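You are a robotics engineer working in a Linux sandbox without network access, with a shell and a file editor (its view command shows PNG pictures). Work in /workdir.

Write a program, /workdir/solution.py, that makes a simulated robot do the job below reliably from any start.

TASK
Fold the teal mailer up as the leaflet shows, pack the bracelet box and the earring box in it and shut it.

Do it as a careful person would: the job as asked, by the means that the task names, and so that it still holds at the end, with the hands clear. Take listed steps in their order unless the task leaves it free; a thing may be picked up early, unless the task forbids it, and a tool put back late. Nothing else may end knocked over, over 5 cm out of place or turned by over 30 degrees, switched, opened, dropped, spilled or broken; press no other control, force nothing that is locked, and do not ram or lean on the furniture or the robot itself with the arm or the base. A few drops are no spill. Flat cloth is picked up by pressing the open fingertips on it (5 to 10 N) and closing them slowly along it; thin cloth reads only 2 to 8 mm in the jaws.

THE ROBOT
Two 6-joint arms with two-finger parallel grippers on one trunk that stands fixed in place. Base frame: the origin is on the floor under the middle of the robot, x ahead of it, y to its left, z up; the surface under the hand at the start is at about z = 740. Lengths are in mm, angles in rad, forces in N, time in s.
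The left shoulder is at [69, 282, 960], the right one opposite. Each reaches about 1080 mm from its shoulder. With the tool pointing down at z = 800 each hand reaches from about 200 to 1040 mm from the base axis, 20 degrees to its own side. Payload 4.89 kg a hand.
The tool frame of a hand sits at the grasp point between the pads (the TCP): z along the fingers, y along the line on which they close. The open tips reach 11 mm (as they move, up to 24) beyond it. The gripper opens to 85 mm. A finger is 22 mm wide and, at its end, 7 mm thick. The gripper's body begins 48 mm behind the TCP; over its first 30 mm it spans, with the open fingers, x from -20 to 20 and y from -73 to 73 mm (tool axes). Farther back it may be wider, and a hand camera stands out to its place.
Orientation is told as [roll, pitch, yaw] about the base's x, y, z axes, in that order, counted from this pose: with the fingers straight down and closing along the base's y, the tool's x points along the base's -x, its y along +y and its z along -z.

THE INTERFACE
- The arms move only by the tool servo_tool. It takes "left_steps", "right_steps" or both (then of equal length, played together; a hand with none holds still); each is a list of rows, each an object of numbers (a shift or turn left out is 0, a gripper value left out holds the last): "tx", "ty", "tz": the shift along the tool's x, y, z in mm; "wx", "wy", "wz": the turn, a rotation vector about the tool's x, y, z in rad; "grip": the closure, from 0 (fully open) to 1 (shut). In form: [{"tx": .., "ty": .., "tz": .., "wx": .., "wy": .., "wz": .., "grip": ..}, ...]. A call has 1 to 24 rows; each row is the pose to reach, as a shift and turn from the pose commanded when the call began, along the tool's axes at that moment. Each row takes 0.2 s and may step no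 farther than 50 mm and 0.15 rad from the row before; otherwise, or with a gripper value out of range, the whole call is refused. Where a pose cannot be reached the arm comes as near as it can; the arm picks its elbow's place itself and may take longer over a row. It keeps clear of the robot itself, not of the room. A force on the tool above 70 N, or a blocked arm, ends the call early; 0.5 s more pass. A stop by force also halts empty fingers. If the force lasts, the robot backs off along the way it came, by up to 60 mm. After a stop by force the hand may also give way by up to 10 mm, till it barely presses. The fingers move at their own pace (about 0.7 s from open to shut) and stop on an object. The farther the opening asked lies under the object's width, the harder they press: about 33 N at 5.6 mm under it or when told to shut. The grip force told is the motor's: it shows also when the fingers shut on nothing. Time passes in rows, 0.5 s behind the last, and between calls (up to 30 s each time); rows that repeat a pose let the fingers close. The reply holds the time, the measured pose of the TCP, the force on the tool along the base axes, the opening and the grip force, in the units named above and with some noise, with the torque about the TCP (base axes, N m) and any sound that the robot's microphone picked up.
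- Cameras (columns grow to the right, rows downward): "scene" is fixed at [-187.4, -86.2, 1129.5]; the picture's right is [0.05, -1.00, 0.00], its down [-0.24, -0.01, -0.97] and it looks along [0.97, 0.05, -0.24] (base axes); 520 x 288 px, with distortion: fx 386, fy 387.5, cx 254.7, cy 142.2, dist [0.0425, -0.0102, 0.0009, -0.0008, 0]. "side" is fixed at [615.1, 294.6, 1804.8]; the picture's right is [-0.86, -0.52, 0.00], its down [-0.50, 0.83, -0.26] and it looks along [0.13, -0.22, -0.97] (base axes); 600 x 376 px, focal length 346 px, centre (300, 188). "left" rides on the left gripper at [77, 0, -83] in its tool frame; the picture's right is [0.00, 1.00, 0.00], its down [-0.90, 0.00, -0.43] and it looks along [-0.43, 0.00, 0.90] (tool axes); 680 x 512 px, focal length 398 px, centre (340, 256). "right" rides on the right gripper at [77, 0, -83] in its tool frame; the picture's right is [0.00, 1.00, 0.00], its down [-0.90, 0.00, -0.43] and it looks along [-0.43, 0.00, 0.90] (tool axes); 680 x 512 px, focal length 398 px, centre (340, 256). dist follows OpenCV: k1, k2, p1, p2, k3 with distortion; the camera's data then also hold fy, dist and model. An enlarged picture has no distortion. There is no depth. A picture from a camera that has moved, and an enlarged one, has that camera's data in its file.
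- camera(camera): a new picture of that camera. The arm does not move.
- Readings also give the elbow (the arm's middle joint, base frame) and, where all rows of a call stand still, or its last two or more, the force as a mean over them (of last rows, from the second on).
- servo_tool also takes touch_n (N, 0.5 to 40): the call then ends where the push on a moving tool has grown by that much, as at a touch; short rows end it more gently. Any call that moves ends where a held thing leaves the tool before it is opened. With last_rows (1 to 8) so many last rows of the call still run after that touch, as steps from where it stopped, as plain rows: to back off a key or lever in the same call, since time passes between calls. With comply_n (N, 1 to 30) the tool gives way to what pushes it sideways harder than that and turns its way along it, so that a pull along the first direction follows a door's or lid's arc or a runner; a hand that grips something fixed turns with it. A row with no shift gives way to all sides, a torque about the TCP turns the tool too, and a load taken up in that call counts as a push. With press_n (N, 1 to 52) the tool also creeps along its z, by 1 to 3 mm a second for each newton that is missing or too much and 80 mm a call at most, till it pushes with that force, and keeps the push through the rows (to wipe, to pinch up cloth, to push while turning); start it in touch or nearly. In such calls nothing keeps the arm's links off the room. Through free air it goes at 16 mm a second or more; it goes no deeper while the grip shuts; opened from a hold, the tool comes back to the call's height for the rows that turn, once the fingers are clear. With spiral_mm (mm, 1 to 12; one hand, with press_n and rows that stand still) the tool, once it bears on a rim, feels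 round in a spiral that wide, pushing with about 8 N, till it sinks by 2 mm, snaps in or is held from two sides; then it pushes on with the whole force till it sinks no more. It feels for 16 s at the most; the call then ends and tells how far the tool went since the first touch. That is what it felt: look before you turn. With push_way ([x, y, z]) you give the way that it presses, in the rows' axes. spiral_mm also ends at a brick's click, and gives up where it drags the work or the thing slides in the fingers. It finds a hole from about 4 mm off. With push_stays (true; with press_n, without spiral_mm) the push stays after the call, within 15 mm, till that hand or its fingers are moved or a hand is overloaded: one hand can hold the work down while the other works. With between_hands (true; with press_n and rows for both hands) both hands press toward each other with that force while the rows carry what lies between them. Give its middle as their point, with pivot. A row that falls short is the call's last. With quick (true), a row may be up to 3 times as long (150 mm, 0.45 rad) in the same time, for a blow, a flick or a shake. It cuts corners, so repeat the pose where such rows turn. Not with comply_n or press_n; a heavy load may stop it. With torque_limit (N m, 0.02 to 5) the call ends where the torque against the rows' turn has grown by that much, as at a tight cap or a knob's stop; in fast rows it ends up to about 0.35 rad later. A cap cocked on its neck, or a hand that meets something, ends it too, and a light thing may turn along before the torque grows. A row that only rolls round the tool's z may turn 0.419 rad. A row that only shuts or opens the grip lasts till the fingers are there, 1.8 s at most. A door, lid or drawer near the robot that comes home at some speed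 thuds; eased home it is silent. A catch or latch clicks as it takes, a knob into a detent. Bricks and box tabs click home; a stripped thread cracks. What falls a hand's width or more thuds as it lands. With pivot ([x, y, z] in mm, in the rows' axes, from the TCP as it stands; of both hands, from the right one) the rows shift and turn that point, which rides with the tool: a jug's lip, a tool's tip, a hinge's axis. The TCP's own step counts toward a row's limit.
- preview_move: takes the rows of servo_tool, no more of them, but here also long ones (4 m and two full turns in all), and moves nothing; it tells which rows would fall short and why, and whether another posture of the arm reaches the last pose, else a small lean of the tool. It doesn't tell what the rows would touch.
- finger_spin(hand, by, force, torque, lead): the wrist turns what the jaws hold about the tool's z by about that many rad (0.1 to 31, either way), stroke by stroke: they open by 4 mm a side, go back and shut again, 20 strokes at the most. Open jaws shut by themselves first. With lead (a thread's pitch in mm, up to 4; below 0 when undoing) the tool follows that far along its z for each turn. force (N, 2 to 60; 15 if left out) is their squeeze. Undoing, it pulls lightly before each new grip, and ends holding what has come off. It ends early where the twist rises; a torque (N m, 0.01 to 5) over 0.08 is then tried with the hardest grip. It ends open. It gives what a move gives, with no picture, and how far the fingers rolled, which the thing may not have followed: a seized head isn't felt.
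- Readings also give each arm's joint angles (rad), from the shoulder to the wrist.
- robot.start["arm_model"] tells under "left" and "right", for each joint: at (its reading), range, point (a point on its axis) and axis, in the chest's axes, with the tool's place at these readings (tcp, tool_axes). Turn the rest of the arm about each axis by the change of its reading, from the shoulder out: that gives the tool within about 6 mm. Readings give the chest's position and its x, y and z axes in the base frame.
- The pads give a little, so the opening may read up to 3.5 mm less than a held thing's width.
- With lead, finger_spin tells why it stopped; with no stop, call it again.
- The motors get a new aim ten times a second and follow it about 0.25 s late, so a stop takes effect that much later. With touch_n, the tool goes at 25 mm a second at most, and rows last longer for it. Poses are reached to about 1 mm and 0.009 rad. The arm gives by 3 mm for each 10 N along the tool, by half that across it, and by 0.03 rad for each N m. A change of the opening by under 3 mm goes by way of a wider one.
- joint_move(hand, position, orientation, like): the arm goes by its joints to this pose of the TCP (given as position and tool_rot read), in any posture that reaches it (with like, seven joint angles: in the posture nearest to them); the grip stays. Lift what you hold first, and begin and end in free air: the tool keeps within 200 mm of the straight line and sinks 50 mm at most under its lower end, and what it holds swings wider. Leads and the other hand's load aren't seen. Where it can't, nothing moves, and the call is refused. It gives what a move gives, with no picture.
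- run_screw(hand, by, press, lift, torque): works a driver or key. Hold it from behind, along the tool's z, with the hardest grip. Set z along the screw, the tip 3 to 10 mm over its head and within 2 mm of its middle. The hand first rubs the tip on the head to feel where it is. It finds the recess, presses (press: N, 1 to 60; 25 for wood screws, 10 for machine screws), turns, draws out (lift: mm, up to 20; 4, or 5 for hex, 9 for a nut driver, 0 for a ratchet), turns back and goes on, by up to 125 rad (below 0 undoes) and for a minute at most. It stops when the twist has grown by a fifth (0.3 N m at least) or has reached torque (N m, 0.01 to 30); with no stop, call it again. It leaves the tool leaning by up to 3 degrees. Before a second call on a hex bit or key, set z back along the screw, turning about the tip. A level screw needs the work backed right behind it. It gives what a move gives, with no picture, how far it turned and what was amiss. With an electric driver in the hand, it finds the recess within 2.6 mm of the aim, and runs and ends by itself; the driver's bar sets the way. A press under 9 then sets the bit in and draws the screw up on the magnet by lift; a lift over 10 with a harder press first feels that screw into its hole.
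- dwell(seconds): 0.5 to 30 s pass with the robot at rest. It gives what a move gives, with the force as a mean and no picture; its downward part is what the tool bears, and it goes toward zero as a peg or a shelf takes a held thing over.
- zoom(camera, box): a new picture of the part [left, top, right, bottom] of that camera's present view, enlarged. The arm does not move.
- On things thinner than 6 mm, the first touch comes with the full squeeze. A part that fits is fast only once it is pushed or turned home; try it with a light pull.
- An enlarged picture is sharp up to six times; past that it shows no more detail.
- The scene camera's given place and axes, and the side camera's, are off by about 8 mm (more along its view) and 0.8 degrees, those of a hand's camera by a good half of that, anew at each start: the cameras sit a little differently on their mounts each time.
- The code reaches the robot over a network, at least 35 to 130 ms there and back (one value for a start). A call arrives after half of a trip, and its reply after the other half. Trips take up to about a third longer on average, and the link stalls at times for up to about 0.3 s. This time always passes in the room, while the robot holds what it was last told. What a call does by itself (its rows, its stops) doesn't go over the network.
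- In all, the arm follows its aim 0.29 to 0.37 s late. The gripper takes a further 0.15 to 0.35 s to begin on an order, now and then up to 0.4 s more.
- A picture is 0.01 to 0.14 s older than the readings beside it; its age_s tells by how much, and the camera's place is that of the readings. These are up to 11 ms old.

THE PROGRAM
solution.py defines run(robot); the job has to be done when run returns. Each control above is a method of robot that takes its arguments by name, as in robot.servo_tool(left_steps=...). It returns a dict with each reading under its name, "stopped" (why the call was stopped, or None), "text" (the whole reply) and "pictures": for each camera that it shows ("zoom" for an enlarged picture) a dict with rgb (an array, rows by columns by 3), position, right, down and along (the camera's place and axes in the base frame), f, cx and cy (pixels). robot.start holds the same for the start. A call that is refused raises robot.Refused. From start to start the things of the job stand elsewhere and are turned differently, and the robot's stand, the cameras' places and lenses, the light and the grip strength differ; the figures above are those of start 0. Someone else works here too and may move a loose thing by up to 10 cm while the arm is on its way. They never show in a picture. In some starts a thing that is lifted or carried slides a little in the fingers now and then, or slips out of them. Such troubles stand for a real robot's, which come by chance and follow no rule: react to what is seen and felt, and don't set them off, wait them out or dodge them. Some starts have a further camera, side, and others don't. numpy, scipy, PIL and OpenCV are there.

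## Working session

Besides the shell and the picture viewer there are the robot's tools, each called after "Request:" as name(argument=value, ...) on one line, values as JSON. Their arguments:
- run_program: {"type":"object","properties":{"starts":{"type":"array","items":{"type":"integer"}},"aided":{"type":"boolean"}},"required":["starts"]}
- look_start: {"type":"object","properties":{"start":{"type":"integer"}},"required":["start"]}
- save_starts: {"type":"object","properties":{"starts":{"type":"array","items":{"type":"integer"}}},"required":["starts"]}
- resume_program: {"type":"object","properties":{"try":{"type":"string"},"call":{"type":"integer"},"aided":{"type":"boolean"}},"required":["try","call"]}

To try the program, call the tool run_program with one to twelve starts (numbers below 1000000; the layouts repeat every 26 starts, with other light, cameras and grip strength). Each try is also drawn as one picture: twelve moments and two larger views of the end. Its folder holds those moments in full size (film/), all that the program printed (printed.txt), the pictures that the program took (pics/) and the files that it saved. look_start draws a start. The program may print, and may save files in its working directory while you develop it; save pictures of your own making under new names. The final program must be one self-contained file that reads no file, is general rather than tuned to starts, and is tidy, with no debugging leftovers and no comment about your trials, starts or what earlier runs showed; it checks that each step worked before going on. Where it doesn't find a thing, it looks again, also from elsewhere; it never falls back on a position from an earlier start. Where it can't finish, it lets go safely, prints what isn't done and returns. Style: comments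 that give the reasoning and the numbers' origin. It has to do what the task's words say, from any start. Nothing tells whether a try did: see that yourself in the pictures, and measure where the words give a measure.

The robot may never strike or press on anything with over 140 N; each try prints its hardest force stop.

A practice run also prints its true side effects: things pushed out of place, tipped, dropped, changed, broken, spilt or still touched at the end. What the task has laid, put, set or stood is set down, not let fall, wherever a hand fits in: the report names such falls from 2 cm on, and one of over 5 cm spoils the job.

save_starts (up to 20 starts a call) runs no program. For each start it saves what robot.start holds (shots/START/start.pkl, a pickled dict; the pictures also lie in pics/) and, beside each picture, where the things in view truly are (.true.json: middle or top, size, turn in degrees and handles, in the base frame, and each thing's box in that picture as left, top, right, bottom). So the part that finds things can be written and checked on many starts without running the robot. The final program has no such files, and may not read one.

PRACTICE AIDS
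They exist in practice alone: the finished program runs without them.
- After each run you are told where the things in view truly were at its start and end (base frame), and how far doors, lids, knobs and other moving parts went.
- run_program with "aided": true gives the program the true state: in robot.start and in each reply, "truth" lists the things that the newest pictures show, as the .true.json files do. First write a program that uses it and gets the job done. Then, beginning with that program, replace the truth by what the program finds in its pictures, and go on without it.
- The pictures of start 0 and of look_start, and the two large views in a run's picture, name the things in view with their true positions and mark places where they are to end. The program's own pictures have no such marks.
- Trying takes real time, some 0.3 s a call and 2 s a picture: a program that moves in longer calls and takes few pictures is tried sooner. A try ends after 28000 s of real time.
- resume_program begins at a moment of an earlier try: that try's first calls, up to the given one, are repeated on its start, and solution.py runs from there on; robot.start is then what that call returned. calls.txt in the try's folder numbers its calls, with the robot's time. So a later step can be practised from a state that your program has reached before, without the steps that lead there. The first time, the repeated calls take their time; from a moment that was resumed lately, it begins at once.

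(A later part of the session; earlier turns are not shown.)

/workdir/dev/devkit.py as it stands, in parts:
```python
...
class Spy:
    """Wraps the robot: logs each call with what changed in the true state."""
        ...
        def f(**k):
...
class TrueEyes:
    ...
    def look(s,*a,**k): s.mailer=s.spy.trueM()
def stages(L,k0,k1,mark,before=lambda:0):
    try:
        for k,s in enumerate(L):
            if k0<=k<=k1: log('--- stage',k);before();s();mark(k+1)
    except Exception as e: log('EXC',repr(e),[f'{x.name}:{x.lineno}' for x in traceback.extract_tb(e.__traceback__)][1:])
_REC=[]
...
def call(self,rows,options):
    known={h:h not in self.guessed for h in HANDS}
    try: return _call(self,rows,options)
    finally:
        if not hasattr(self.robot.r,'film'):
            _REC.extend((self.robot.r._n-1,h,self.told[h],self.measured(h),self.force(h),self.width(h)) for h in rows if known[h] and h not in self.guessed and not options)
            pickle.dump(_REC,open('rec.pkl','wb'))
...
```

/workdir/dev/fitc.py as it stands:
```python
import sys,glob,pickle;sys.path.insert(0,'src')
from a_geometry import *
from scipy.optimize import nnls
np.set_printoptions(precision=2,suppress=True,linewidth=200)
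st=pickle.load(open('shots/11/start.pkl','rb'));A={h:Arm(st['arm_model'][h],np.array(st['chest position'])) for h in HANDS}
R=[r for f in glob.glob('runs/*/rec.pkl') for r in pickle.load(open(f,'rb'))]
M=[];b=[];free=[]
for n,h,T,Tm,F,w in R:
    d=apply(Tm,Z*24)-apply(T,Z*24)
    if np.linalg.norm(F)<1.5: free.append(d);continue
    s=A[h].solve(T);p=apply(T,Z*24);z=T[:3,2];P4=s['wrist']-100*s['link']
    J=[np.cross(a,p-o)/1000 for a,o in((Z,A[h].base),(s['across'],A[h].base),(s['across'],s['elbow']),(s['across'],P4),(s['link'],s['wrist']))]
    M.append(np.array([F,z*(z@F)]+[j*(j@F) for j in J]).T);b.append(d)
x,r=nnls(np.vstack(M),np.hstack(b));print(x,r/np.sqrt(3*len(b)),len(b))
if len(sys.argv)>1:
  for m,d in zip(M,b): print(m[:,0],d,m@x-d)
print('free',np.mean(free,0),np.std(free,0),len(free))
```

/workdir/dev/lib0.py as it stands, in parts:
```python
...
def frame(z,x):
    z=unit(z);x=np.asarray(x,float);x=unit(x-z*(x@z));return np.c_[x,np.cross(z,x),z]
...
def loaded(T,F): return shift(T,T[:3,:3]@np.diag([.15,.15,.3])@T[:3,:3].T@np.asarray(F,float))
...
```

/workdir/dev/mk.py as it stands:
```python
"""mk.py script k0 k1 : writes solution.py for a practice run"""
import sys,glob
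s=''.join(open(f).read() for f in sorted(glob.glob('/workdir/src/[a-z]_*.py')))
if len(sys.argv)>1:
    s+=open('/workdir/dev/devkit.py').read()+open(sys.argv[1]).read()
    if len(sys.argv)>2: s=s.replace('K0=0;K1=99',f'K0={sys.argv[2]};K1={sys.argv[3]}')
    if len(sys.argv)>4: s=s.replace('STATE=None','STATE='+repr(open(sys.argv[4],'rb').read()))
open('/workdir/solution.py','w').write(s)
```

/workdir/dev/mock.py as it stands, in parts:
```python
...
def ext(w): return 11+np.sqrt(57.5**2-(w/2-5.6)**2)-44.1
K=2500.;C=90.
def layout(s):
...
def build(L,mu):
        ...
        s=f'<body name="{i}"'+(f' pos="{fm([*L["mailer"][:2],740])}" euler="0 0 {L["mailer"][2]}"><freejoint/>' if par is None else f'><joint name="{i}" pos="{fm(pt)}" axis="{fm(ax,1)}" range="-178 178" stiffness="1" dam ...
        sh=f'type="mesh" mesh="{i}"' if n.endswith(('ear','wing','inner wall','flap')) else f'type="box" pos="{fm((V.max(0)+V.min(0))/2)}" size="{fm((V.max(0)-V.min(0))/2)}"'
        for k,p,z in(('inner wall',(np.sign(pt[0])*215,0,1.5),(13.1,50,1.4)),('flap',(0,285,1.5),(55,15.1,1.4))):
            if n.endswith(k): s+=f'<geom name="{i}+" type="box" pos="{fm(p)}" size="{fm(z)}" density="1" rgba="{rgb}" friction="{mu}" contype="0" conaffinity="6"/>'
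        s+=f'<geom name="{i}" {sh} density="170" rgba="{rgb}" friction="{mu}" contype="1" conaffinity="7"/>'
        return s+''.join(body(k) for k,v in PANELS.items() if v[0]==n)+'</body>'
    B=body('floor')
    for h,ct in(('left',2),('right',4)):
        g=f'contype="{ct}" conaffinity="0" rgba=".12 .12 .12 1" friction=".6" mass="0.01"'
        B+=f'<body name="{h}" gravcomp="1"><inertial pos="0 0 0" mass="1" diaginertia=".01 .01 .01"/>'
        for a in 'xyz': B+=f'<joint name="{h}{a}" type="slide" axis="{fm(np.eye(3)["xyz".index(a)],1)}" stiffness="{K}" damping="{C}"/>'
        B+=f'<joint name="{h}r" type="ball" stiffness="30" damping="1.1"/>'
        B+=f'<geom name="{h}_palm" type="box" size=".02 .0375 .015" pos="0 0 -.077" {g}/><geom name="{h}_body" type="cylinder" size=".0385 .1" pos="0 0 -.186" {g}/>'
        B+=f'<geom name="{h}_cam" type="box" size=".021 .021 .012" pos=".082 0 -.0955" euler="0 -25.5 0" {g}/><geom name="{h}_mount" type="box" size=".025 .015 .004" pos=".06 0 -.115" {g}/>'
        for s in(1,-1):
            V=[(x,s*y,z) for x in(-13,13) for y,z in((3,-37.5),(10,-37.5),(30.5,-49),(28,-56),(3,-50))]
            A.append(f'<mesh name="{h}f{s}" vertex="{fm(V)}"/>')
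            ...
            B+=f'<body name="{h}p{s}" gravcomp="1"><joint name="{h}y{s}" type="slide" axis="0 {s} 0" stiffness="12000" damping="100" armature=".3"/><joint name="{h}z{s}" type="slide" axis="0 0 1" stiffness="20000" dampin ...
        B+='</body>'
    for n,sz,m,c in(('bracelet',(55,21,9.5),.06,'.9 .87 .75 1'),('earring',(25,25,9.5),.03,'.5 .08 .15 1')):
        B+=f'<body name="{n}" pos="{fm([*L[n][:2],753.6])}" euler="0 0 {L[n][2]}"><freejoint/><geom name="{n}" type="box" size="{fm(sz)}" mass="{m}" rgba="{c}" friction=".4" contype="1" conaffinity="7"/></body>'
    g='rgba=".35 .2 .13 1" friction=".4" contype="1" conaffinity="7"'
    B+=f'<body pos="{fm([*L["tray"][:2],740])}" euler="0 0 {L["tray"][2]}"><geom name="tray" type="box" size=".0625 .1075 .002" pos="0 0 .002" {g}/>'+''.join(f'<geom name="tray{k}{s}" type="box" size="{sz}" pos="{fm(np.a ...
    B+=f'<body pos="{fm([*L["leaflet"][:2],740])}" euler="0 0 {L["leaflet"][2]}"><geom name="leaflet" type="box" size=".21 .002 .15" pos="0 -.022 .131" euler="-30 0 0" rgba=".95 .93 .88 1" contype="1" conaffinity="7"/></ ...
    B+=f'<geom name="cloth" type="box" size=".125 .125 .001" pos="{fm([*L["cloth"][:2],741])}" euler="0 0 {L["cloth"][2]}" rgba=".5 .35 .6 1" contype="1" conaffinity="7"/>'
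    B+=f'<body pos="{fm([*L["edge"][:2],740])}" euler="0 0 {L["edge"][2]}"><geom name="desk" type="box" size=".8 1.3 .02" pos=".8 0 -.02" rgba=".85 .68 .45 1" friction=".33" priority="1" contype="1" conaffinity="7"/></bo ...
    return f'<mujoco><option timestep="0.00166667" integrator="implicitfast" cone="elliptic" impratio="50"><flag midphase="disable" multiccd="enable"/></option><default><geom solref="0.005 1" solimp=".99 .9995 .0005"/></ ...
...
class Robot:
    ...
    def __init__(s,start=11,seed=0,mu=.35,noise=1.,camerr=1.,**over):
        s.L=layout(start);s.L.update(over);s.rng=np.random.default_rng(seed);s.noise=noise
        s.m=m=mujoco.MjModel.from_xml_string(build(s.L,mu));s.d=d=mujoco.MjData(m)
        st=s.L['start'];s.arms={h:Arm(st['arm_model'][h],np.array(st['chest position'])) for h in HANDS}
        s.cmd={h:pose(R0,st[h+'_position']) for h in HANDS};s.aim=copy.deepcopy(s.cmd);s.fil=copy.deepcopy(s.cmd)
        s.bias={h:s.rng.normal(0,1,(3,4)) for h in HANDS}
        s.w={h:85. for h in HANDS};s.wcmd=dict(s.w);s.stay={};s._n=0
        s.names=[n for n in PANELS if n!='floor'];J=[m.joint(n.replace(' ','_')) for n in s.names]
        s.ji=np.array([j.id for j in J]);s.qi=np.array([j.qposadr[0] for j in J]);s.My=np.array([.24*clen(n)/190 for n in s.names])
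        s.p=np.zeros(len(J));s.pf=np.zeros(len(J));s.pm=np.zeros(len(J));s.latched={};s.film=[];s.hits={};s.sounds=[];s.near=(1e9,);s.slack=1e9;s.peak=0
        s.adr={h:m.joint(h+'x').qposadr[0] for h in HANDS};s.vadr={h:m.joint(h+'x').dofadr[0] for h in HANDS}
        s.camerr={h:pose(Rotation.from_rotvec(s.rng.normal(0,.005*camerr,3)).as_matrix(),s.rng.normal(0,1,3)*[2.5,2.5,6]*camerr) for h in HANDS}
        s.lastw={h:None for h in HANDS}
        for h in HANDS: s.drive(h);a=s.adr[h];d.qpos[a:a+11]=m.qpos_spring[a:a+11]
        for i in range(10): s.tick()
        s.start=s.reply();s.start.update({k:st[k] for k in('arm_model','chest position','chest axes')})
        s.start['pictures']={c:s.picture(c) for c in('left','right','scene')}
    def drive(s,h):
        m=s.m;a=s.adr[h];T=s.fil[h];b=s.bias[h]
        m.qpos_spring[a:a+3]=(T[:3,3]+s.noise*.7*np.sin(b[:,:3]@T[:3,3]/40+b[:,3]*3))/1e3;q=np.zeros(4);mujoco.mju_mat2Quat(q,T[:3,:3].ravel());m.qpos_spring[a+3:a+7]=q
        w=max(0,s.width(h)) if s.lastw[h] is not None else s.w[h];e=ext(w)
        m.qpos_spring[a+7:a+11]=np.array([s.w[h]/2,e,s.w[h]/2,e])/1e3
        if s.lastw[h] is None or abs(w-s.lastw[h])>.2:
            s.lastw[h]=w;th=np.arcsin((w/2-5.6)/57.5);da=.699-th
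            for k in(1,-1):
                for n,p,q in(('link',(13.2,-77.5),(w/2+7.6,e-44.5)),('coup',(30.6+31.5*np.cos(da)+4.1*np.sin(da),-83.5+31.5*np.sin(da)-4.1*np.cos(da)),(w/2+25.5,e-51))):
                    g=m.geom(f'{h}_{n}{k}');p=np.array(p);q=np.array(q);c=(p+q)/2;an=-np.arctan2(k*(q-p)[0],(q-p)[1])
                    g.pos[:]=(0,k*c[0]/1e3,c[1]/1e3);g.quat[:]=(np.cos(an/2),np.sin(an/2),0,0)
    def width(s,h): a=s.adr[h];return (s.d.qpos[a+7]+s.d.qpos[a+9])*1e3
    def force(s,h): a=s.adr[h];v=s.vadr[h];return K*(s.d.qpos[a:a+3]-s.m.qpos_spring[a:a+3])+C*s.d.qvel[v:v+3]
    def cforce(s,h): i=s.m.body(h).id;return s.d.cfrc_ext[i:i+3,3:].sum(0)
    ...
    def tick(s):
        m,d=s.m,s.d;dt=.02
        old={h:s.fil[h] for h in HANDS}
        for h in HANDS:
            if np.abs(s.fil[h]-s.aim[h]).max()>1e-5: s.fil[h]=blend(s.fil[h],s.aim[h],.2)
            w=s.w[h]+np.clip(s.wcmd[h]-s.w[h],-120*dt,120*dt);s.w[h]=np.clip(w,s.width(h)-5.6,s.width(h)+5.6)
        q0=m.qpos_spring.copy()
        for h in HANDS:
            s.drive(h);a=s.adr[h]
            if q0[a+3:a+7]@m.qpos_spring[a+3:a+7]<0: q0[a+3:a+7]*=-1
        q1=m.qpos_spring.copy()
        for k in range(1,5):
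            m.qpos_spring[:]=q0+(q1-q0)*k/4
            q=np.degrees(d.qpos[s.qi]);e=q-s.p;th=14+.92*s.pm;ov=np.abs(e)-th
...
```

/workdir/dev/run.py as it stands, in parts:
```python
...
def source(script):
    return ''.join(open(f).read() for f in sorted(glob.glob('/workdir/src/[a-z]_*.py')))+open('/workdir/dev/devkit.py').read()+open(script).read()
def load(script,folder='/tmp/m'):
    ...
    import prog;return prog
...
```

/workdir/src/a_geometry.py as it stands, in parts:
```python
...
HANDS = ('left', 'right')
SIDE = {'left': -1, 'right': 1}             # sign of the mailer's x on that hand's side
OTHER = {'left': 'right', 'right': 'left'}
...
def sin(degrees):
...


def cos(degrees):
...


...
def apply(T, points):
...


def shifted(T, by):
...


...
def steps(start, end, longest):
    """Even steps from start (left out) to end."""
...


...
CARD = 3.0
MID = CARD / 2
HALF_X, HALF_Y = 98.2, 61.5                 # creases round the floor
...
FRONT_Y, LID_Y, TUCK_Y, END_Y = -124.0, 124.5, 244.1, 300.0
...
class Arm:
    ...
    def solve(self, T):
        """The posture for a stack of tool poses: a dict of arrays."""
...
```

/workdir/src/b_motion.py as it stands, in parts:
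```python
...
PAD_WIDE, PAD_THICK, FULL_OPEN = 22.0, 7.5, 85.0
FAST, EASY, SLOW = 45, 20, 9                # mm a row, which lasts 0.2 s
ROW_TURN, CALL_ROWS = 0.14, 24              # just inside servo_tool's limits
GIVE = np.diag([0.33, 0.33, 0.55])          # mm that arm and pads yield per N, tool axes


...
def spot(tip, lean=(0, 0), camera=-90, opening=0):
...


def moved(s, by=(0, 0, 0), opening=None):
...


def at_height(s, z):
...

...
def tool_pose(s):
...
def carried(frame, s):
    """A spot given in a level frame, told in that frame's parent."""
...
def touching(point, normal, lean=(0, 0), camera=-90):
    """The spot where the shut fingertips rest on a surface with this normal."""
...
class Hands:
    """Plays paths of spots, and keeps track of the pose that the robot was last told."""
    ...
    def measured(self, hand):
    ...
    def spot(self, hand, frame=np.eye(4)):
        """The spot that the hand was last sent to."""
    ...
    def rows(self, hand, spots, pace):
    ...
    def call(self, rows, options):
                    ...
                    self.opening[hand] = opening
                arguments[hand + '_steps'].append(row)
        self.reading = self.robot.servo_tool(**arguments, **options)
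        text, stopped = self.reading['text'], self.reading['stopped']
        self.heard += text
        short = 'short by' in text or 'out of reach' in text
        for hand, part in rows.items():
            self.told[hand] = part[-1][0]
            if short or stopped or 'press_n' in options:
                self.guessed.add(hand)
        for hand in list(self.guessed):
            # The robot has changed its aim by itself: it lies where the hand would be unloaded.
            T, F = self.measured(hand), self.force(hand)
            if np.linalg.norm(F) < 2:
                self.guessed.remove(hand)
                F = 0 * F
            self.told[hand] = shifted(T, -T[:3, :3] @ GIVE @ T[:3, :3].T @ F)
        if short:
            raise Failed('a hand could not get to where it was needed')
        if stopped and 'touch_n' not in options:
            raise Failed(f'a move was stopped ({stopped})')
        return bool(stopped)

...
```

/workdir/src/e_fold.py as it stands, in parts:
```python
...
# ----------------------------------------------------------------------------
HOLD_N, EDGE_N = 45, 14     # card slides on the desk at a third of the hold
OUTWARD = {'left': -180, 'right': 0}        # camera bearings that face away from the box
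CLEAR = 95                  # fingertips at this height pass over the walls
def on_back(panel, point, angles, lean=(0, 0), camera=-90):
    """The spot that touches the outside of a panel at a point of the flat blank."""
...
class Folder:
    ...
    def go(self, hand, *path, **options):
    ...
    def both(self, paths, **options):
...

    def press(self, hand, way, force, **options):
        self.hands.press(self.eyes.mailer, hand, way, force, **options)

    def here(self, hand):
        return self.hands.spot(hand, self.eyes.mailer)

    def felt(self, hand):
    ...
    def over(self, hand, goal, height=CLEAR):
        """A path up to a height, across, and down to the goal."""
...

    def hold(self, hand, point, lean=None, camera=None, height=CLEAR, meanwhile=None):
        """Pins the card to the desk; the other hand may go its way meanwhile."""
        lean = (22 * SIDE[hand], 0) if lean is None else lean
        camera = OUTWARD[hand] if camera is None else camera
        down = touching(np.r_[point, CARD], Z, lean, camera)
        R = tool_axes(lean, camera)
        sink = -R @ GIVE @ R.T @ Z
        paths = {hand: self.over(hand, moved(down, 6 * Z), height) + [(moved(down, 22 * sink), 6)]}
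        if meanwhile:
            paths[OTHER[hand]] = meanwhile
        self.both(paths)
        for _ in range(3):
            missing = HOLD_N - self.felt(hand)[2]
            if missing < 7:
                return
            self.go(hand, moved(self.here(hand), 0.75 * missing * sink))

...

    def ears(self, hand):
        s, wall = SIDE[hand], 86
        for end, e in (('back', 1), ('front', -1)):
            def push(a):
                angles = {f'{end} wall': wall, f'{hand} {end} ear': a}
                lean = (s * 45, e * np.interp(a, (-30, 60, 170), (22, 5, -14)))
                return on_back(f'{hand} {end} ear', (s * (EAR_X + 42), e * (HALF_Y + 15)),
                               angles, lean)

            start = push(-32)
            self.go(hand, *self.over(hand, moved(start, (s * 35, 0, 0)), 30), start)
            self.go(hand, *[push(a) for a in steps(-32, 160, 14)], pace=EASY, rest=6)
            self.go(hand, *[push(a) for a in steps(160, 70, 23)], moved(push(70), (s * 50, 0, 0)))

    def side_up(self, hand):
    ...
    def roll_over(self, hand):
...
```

View /workdir/dev/top.png

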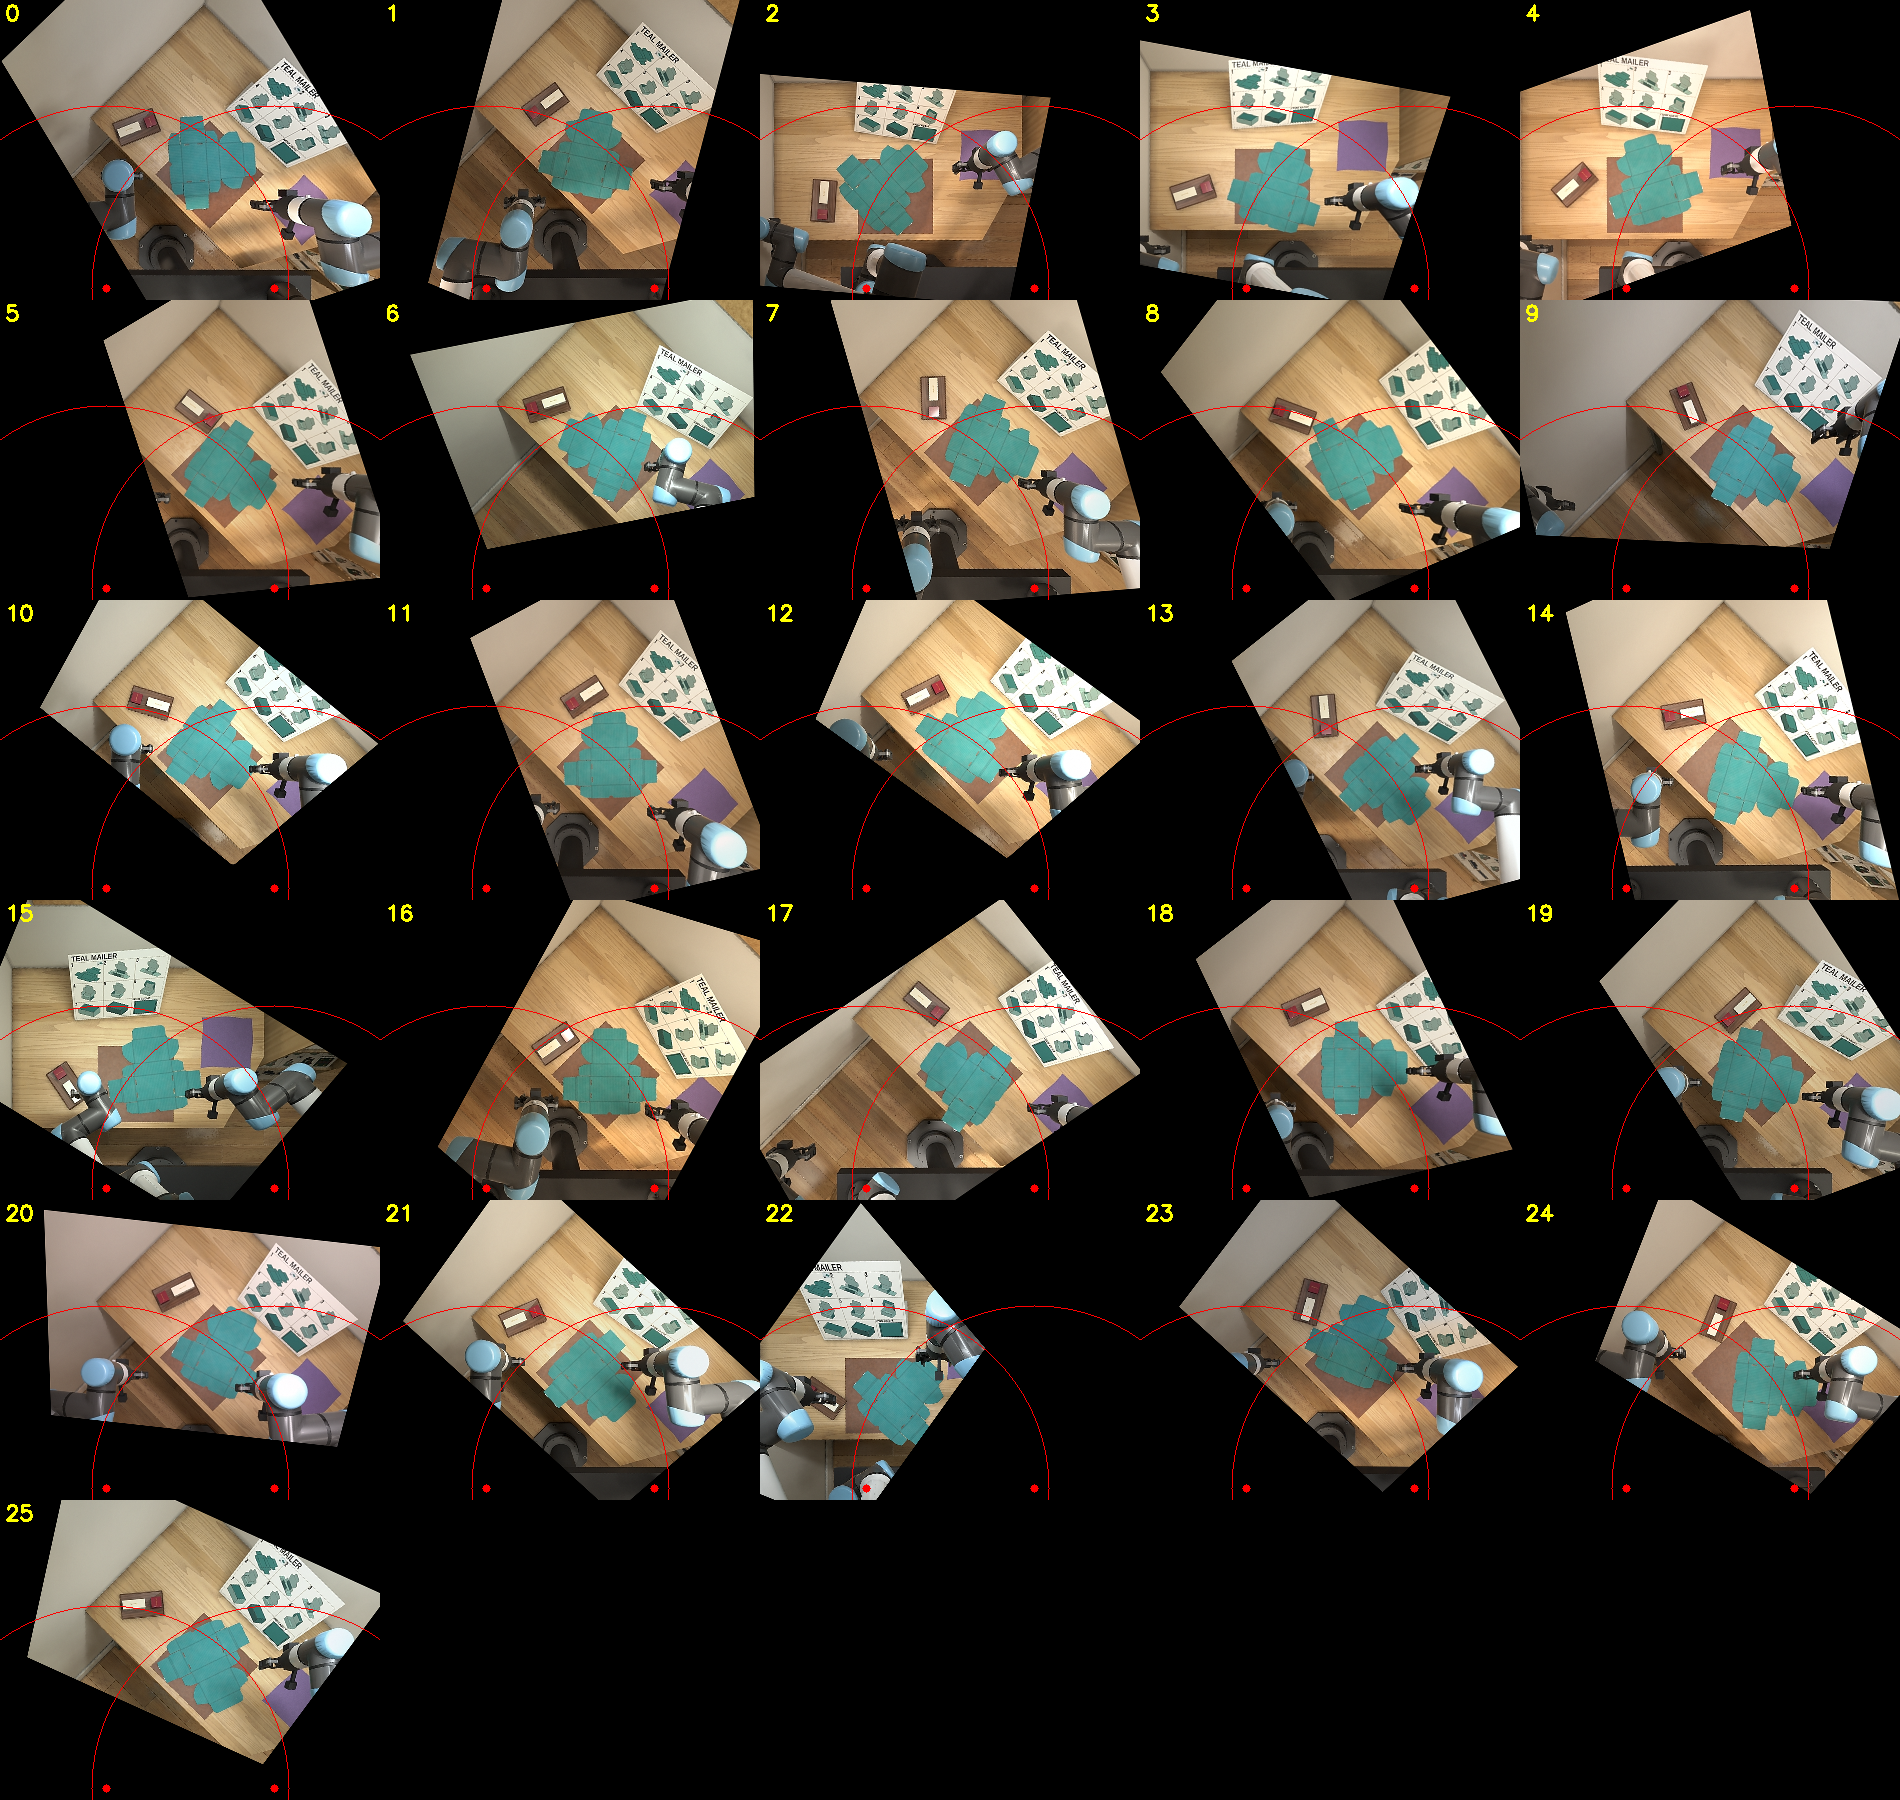

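```bash
cd /workdir && python - <<'E'
import re
p='src/a_geometry.py';s=open(p).read()
s+='''
    def give(self, T):
        """How far the fingertips yield to a force, as a matrix in mm/N. The data sheet
        gives the tool's part; the joints' parts (rad per kN m) come from pressing on a desk."""
        q, along = self.solve(T), T[:3, 2]
        joints = ((0.3, Z, self.base), (0.3, q['across'], self.base), (0.3, q['across'], q['elbow']),
                  (1.0, q['across'], q['wrist'] - self.knuckle * q['link']),
                  (1.0, q['link'], q['wrist']))
        give = 0.15 * (np.eye(3) + np.outer(along, along))
        for soft, axis, point in joints:
            lever = np.cross(axis, apply(T, 24 * Z) - point) / 1000
            give += soft * np.outer(lever, lever)
        return give
'''
open(p,'w').write(s)
p='src/b_motion.py';s=open(p).read()
s=s.replace("GIVE = np.diag([0.33, 0.33, 0.55])          # mm that arm and pads yield per N, tool axes\n","")
s=s.replace("shifted(T, -T[:3, :3] @ GIVE @ T[:3, :3].T @ F)","shifted(T, -self.arms[hand].give(T) @ F)")
s=s.replace(" or 'press_n' in options:",":")
s=s[:s.index("    def press(")]+'''    def loaded(self, frame, hand, s, push):
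        """The spot to aim for, so that fingertips which are stopped at s push with a force."""
        R = frame[:3, :3]
        return moved(s, R.T @ self.arms[hand].give(tool_pose(carried(frame, s))) @ R @ push)
'''
open(p,'w').write(s)
p='src/e_fold.py';s=open(p).read()
a=s.index("    def press(");b=s.index("    def here(")
s=s[:a]+'''    def loaded(self, hand, s, push):
        return self.hands.loaded(self.eyes.mailer, hand, s, push)

'''+s[b:]
a=s.index("    def hold(");b=s.index("    def ears(")
s=s[:a]+'''    def hold(self, hand, point, lean=None, camera=None, height=CLEAR, brace=(0, 0), meanwhile=None):
        """Pins the card to the desk; the other hand may go its way meanwhile. brace is the
        direction in which the hand leans against a push that is to come."""
        lean = (22 * SIDE[hand], 0) if lean is None else lean
        camera = OUTWARD[hand] if camera is None else camera
        down = touching(np.r_[point, CARD - 1], Z, lean, camera)
        push = np.r_[np.multiply(brace, EDGE_N / 2), -HOLD_N]
        paths = {hand: self.over(hand, moved(down, 6 * Z), height)
                 + [(down, 6), (self.loaded(hand, down, -0.7 * HOLD_N * Z), 7)]}
        if meanwhile:
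            paths[OTHER[hand]] = meanwhile
        self.both(paths)
        for _ in range(3):
            missing = push + self.felt(hand)
            if np.linalg.norm(missing) < 4:
                return
            self.go(hand, self.loaded(hand, self.here(hand), 0.9 * missing), rest=1)

    def lift_edge(self, hand, crease, outward, length, camera, angle):
        """Lifts a flap that lies flat: the side of the fingertips is pushed against its
        cut edge, toward the crease, and takes it up by friction."""
        def edge(a, force):
            along = outward * cos(a) + Z * sin(a)
            p = crease + length * along + (MID * sin(a) + PAD_WIDE / 2) * outward
            return self.loaded(hand, spot(p, camera=camera), -force * along)

        self.go(hand, (moved(edge(0, 0), 4 * outward), SLOW), (edge(0, 0), 4),
                (edge(0, 0.7 * EDGE_N), 4), rest=1)
        for _ in range(4):
            missing = EDGE_N - self.felt(hand) @ outward
            if missing < 2:
                break
            self.go(hand, self.loaded(hand, self.here(hand), -missing * outward), rest=1)
        off = (self.here(hand) - edge(0, EDGE_N))[:3]
        self.go(hand, *[moved(edge(a, np.interp(a, (25, 60), (EDGE_N, 0))), off)
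                        for a in np.r_[2, steps(2, angle, 6)]], pace=EASY)

    def crush(self, hand, push):
        """Bends a long wall on from where its ears meet the side panels, and lets it set."""
        for a in (150, 156, 162):
            self.go(hand, (self.loaded(hand, push(a), -self.felt(hand)), 5), rest=1)
            if self.felt(hand)[2] > 36:
                break
        self.go(hand, self.here(hand), rest=14)

    def front_wall(self):
        x = 35
        ready = spot((x, FRONT_Y - 17, 10))
        self.hold('left', (-40, 32), brace=(0, -1), meanwhile=self.over('right', ready))
        self.eyes.look()
        self.lift_edge('right', np.array([x, -HALF_Y, 0]), -Y, 62.5, -90, 60)

        def push(a):
            lean = np.interp(a, (80, 135), (0, 12))
            return on_back('front wall', (x, -HALF_Y - 48), {'front wall': a}, (lean, -lean))

        self.go('right', *[push(a) for a in steps(75, 140, 13)], pace=EASY)
        self.crush('right', push)
        self.go('right', *[push(a) for a in steps(160, 70, 15)], pace=EASY)

    def back_wall(self):
        x = 25
        ready = spot((x, END_Y + 17, 10))
        self.hold('left', (-35, 200), lean=(-22, -25), camera=-150, brace=(0, 1),
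                  meanwhile=[at_height(self.here('right'), CLEAR), spot((110, -60, CLEAR)),
                             spot((90, 300, 60)), ready])
        self.eyes.look()
        self.lift_edge('right', np.array([x, TUCK_Y, 0]), Y, END_Y - TUCK_Y, -90, 60)
        self.go('right', spot((x, TUCK_Y + 12, 42)), spot((x, TUCK_Y + 55, 30)), pace=EASY)
        around = spot((x, TUCK_Y + 22, 28), camera=0, opening=70)
        self.go('right', *self.over('right', around, 60))
        self.go('right', (spot((x, TUCK_Y, 28), camera=0), 6), rest=2)
        self.hold('left', (-150, 0))

        def carry(a):
            r = TUCK_Y - HALF_Y
            return spot((x, HALF_Y + r * cos(a), 28 + r * sin(a)), camera=0)

        def push(a):
            return on_back('back wall', (-30, HALF_Y + 48), {'back wall': a}, (-25, 10), -180)

        self.go('right', *[carry(a) for a in steps(0, 138, 7)])
        self.go('left', *self.over('left', moved(push(136), 10 * Z), 125), (push(140), SLOW))
        self.crush('left', push)
        self.hold('left', (-150, 0), height=125)
        self.go('right', *[carry(a) for a in steps(138, 86, 9)])
        self.go('right', moved(carry(86), opening=40), moved(carry(86), 50 * Z, opening=40))

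'''+s[b:]
open(p,'w').write(s)
p='dev/devkit.py';s=open(p).read()
a=s.index("            _REC.extend")
s=s[:a]+'''            with open('rec.txt','a') as f:
                for h in rows:
                    if known[h] and h not in self.guessed and not options: f.write(' '.join(f'{x:.4f}' for x in np.r_[self.robot.r._n-1,SIDE[h],np.allclose(rows[h][-1][0],rows[h][max(-2,-len(rows[h]))][0]),self.told[h].ravel(),self.measured(h).ravel(),self.force(h),self.width(h)])+'\\n')
Hands.call=call
'''
open(p,'w').write(s)
p='dev/fitc.py';s=open(p).read()
s=s.replace("R=[r for f in glob.glob('runs/*/rec.pkl') for r in pickle.load(open(f,'rb'))]","R=[(r[0],HANDS[int(r[1]>0)],r[3:19].reshape(4,4),r[19:35].reshape(4,4),r[35:38],r[38]) for f in glob.glob('runs/*/rec.txt') for r in np.loadtxt(f,ndmin=2) if r[2]]")
open(p,'w').write(s)
p='dev/mock.py';s=open(p).read()
s=s.replace('friction=".33"','friction=".42"').replace('friction=".6"','friction=".56"').replace("K=2500.;C=90.","K=5000.;C=130.")
s=s.replace("(T[:3,3]+s.noise*.7*np.sin","(T[:3,3]+s.sag[h]+s.noise*.7*np.sin")
s=s.replace("s.lastw={h:None for h in HANDS}","s.lastw={h:None for h in HANDS};s.sag={h:np.zeros(3) for h in HANDS}")
s=s.replace("            w=s.w[h]+np.clip","            F=s.cforce(h);s.sag[h]+=.2*(((s.arms[h].give(s.fil[h])-np.eye(3)*1e3/K)@F if F@F>.01 else 0)-s.sag[h])\n            w=s.w[h]+np.clip")
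open(p,'w').write(s)
E
cat > dev/t1.py <<'E'
MOCK=dict(start=16);K0=0;K1=99
def run(robot,k0=K0,k1=K1,mark=lambda k:0):
    spy=Spy(robot);H=Hands(spy);E=TrueEyes(spy);f=Folder(H,E)
    def s2():
        f.hold('left',(-30,-15),meanwhile=[spot((200,40,260),(20,0),-45),spot((200,80,120),(45,20))]);E.look();f.ears('right')
    def s3():
        f.go('left',*f.over('left',spot((-200,0,120),(-45,0))));f.hold('right',(30,-15),brace=(-1,0));E.look();f.ears('left')
    def s4(): f.side_up('left')
    def s5(): f.roll_over('left')
    def s6():
        f.go('right',*f.over('right',spot((230,0,60),camera=0)));f.hold('left',(-30,-15),brace=(1,0));E.look();f.side_up('right')
    def s7(): f.roll_over('right')
    stages([f.front_wall,f.back_wall,s2,s3,s4,s5,s6,s7],k0,k1,mark,E.look)
E
python dev/run.py dev/t1.py 0 5 | cut -c1-190
```

```text
--- stage 0
[1] hold 4.6s L(-40.4,32.8,6.3)F(-0,-1,31) R(35.2,-140.9,9.9) | 
[2] hold 5.6s L(-40.2,32.5,6.0)F(-0,5,43) | 
[3] lift_edge 7.2s R(35.3,-135.0,0.1)F(-0,-10,1) | 
[4] lift_edge 8.2s R(35.2,-135.0,0.2)F(1,-13,1) | 
[5] lift_edge 11.0s R(34.9,-105.6,54.5) | F=24 
[6] front_wall 12.8s R(35.8,-30.4,38.8) | 
[7] crush 14.2s R(35.9,-23.8,31.3) | 
[8] crush 15.4s R(36.0,-20.5,26.1) | 
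[9] crush 16.6s R(36.0,-17.8,20.5) | 
[10] crush 20.2s R(36.0,-17.8,20.5) | 
[11] front_wall 22.0s R(35.1,-89.1,42.8) | 
--- stage 1
[12] hold 25.6s L(-34.1,202.4,8.7)F(2,-0,32) R(26.0,317.5,10.5) | teal(565,-188,742,-90,0) 
[13] hold 26.6s L(-34.1,202.6,8.3)F(1,-5,43) | 
[14] lift_edge 28.4s R(25.3,311.1,0.4)F(-0,11,-0) | 
[15] lift_edge 29.4s R(25.3,311.2,0.4)F(0,13,1) | 
[16] lift_edge 32.2s R(24.6,284.5,49.3) | tuck=14 
[17] back_wall 33.8s R(24.6,298.9,30.7) | 
[18] back_wall 37.2s R(24.7,267.0,28.5)w70.0 | 
[19] back_wall 39.2s R(24.9,244.5,28.5) | 
[20] hold 42.6s L(-150.4,0.7,6.1)F(0,-1,33) | 
[21] hold 43.6s L(-150.3,0.7,5.9)F(0,-0,44) | 
[22] back_wall 48.2s R(26.0,-74.8,151.3) | 
[23] back_wall 51.0s L(-30.5,31.7,39.9) | 
[24] crush 52.2s L(-30.4,25.4,33.4) | 
[25] crush 53.4s L(-30.4,22.1,28.9) | 
[26] crush 54.6s L(-30.3,19.4,23.9) | 
[27] crush 58.2s L(-30.3,19.4,23.9) | 
[28] hold 61.4s L(-150.4,1.4,6.1)F(0,-1,33) | 
[29] hold 62.4s L(-150.3,1.4,5.9)F(0,-0,43) | 
[30] back_wall 64.2s R(26.3,75.1,211.1) | 
[31] back_wall 65.4s R(26.0,74.2,260.5)w40.0 | 
--- stage 2
[32] hold 69.0s L(-30.7,-14.0,6.2)F(-1,-1,31) R(200.5,79.5,121.1) | 
[33] hold 70.0s L(-30.6,-14.0,6.0)F(-0,-0,43) | 
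[34] ears 71.8s R(124.2,96.6,14.6) | 
[35] ears 76.4s R(60.8,36.6,19.2) | 
[36] ears 78.2s R(169.5,25.8,18.8) | 
[37] ears 80.2s R(151.5,-98.5,17.5)F(25,-10,4) | teal(566,-179,741,-91,0) F=20 
EXC Failed('a move was stopped (row 7 (left hand): the force on the tool passed its limit)') ['s2:628', 'ears:522', 'go:405', 'go:335', 'call:617', 'call:373']

20s real, sim 0..80s, peak 71N
```

```bash
cd /workdir && python - <<'E'
p='src/e_fold.py';s=open(p).read()
s=s.replace("""            return self.loaded(hand, spot(p, camera=camera), -force * along)""","""            lift = CREASE_N * (Z * cos(a) - outward * sin(a)) * (a > 0)
            return self.loaded(hand, spot(p, camera=camera), lift - force * along)""")
s=s.replace("np.interp(a, (25, 60), (EDGE_N, 0))","np.interp(a, (0, 20, 45, 60), (1, 1.2, 1.2, 0.3)) * EDGE_N")
s=s.replace("np.r_[2, steps(2, angle, 6)]]","np.r_[0.5, steps(0, angle, 6)]]")
s=s.replace("HOLD_N, EDGE_N = 45, 14 ","CREASE_N = 4\nHOLD_N, EDGE_N = 45, 16 ")
open(p,'w').write(s)
E
python dev/run.py dev/t1.py 0 5 | cut -c1-190
```

```text
--- stage 0
[1] hold 4.6s L(-40.4,32.8,6.3)F(-0,-1,31) R(35.2,-140.9,9.9) | 
[2] hold 5.6s L(-40.2,32.4,6.0)F(-0,6,43) | 
[3] lift_edge 7.4s R(35.3,-135.0,0.1)F(-0,-11,1) | 
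[4] lift_edge 8.4s R(35.3,-134.9,0.2)F(1,-15,0) | 
[5] lift_edge 11.2s R(35.1,-106.0,54.1)F(2,-6,1) | F=59 
[6] front_wall 13.0s R(35.6,-30.9,40.9)F(0,-1,5) | F=137 
[7] crush 14.4s R(35.6,-26.7,35.4)F(-0,-12,17) | F=143 LFe=-5 RFe=-5 
[8] crush 15.8s R(35.6,-25.6,33.6)F(-0,-31,40) | LFe=-8 RFe=-8 
[9] crush 19.4s R(35.6,-25.3,33.2)F(-0,-29,38) | F=145 LFe=-17 RFe=-17 
[10] front_wall 21.2s R(34.3,-90.1,42.8) | F=87 LFe=-2 RFe=-2 
--- stage 1
[11] hold 24.8s L(-34.3,202.6,8.7)F(2,0,32) R(25.9,317.7,10.5) | 
[12] hold 25.8s L(-34.2,202.9,8.3)F(1,-6,43) | 
[13] lift_edge 27.4s R(25.2,311.1,0.4)F(-0,12,0) | 
[14] lift_edge 28.4s R(24.9,311.1,0.4)F(0,15,0) | 
[15] lift_edge 31.2s R(24.3,282.9,47.3) | teal(565,-187,742,-90,0) tuck=24 
[16] back_wall 32.8s R(24.5,299.2,30.6) | 
[17] back_wall 36.2s R(24.7,267.2,28.5)w70.0 | 
[18] back_wall 38.2s R(24.9,244.9,28.5) | 
[19] hold 41.6s L(-150.0,0.8,6.1)F(0,-1,33) | 
[20] hold 42.6s L(-149.9,0.8,5.9)F(0,-0,43) | 
[21] back_wall 47.2s R(26.5,-74.4,151.4) | 
[22] back_wall 50.0s L(-30.2,31.7,39.9) | 
[23] crush 51.2s L(-30.2,25.3,33.4) | 
[24] crush 52.4s L(-30.0,22.1,28.9) | 
[25] crush 53.6s L(-30.0,19.4,23.9) | 
[26] crush 57.2s L(-30.0,19.4,23.9) | 
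[27] hold 60.4s L(-150.0,1.0,6.1)F(0,-1,33) | 
[28] hold 61.4s L(-149.9,1.0,5.9)F(-0,-0,44) | 
[29] back_wall 63.2s R(26.5,75.2,211.1) | 
[30] back_wall 64.4s R(26.2,74.3,260.5)w40.0 | 
--- stage 2
[31] hold 68.0s L(-30.8,-13.9,6.2)F(-1,-1,31) R(200.7,79.3,121.1) | 
[32] hold 69.0s L(-30.7,-13.8,6.0)F(-0,-0,43) | 
[33] ears 70.8s R(124.1,96.6,14.6) | 
[34] ears 75.4s R(60.8,36.7,19.2) | 
[35] ears 77.2s R(169.5,25.9,18.8) | 
[36] ears 79.2s R(122.8,-97.8,15.0) | 
[37] ears 83.8s R(61.0,-36.2,19.4)F(2,1,0) | F=79 RFe=154 
[38] ears 85.6s R(169.1,-26.3,18.8) | RFe=88 
--- stage 3
[39] s3 89.4s L(-200.0,0.7,120.6) | 
[40] hold 93.8s R(31.0,-15.2,6.2)F(-1,-2,33) | 
[41] hold 94.8s R(30.8,-15.3,5.8)F(6,-0,43) | 
[42] ears 96.8s L(-123.1,98.1,14.4) | 
[43] ears 101.4s L(-60.2,37.8,18.3) | 
[44] ears 103.2s L(-169.8,27.8,19.5) | 
[45] ears 105.2s L(-123.7,-95.9,14.5) | 
[46] ears 109.8s L(-61.3,-35.4,19.2)F(-1,1,0) | F=77 LFe=153 
[47] ears 111.6s L(-169.8,-25.5,18.8) | LFe=87 
--- stage 4
[48] side_up 115.2s L(-246.1,1.2,11.0) | 
[49] lift_edge 116.8s L(-239.0,1.2,1.2)F(-7,-0,0) | 
[50] lift_edge 117.8s L(-239.0,1.2,1.3)F(-16,-0,0) | 
[51] lift_edge 120.6s L(-208.4,1.1,55.4)F(-5,0,4) | Lt=15 Li=46 
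[52] side_up 125.0s L(-198.3,1.2,14.6) | Lo=5 Lt=5 Li=31 
[53] side_up 127.0s L(-111.9,0.4,97.8)F(-2,0,-0) | Lo=72 Lt=7 Li=36 
--- stage 5
[54] roll_over 128.6s L(-87.7,0.7,74.0)w37.9F(-3,-1,4) | LFe=103 Lo=93 Lt=15 Li=52 
[55] roll_over 129.6s L(-85.2,0.6,62.9)w38.1F(-0,-1,5) | LFe=96 Lt=36 Li=56 
[56] roll_over 130.8s L(-82.6,1.0,49.0)w38.1F(-0,-1,5) | Lt=61 Li=58 
[57] roll_over 132.2s L(-82.1,1.2,30.5)w38.4F(-0,0,4) | F=79 LFe=90 Lo=88 Li=83 
[58] roll_over 135.0s L(-95.1,1.3,28.9)w8.6F(2,1,2) | F=82 Lo=90 Lt=57 Li=123 
[59] roll_over 136.0s L(-95.2,1.2,29.0)w30.2F(2,0,2) | Lt=55 Li=109 
[60] roll_over 137.0s L(-95.1,0.3,94.5)w30.0 | LFe=87 Lo=51 Lt=31 Li=69 

39s real, sim 0..137s, peak 51N
```

```bash
cd /workdir && python dev/mk.py dev/t1.py 0 5 && cat dev/L.sh
```

```text
#!/bin/bash
cd /workdir; date +%T; d=$(ls -d runs/* | tail -1); echo $d; cat $d/log.txt
```

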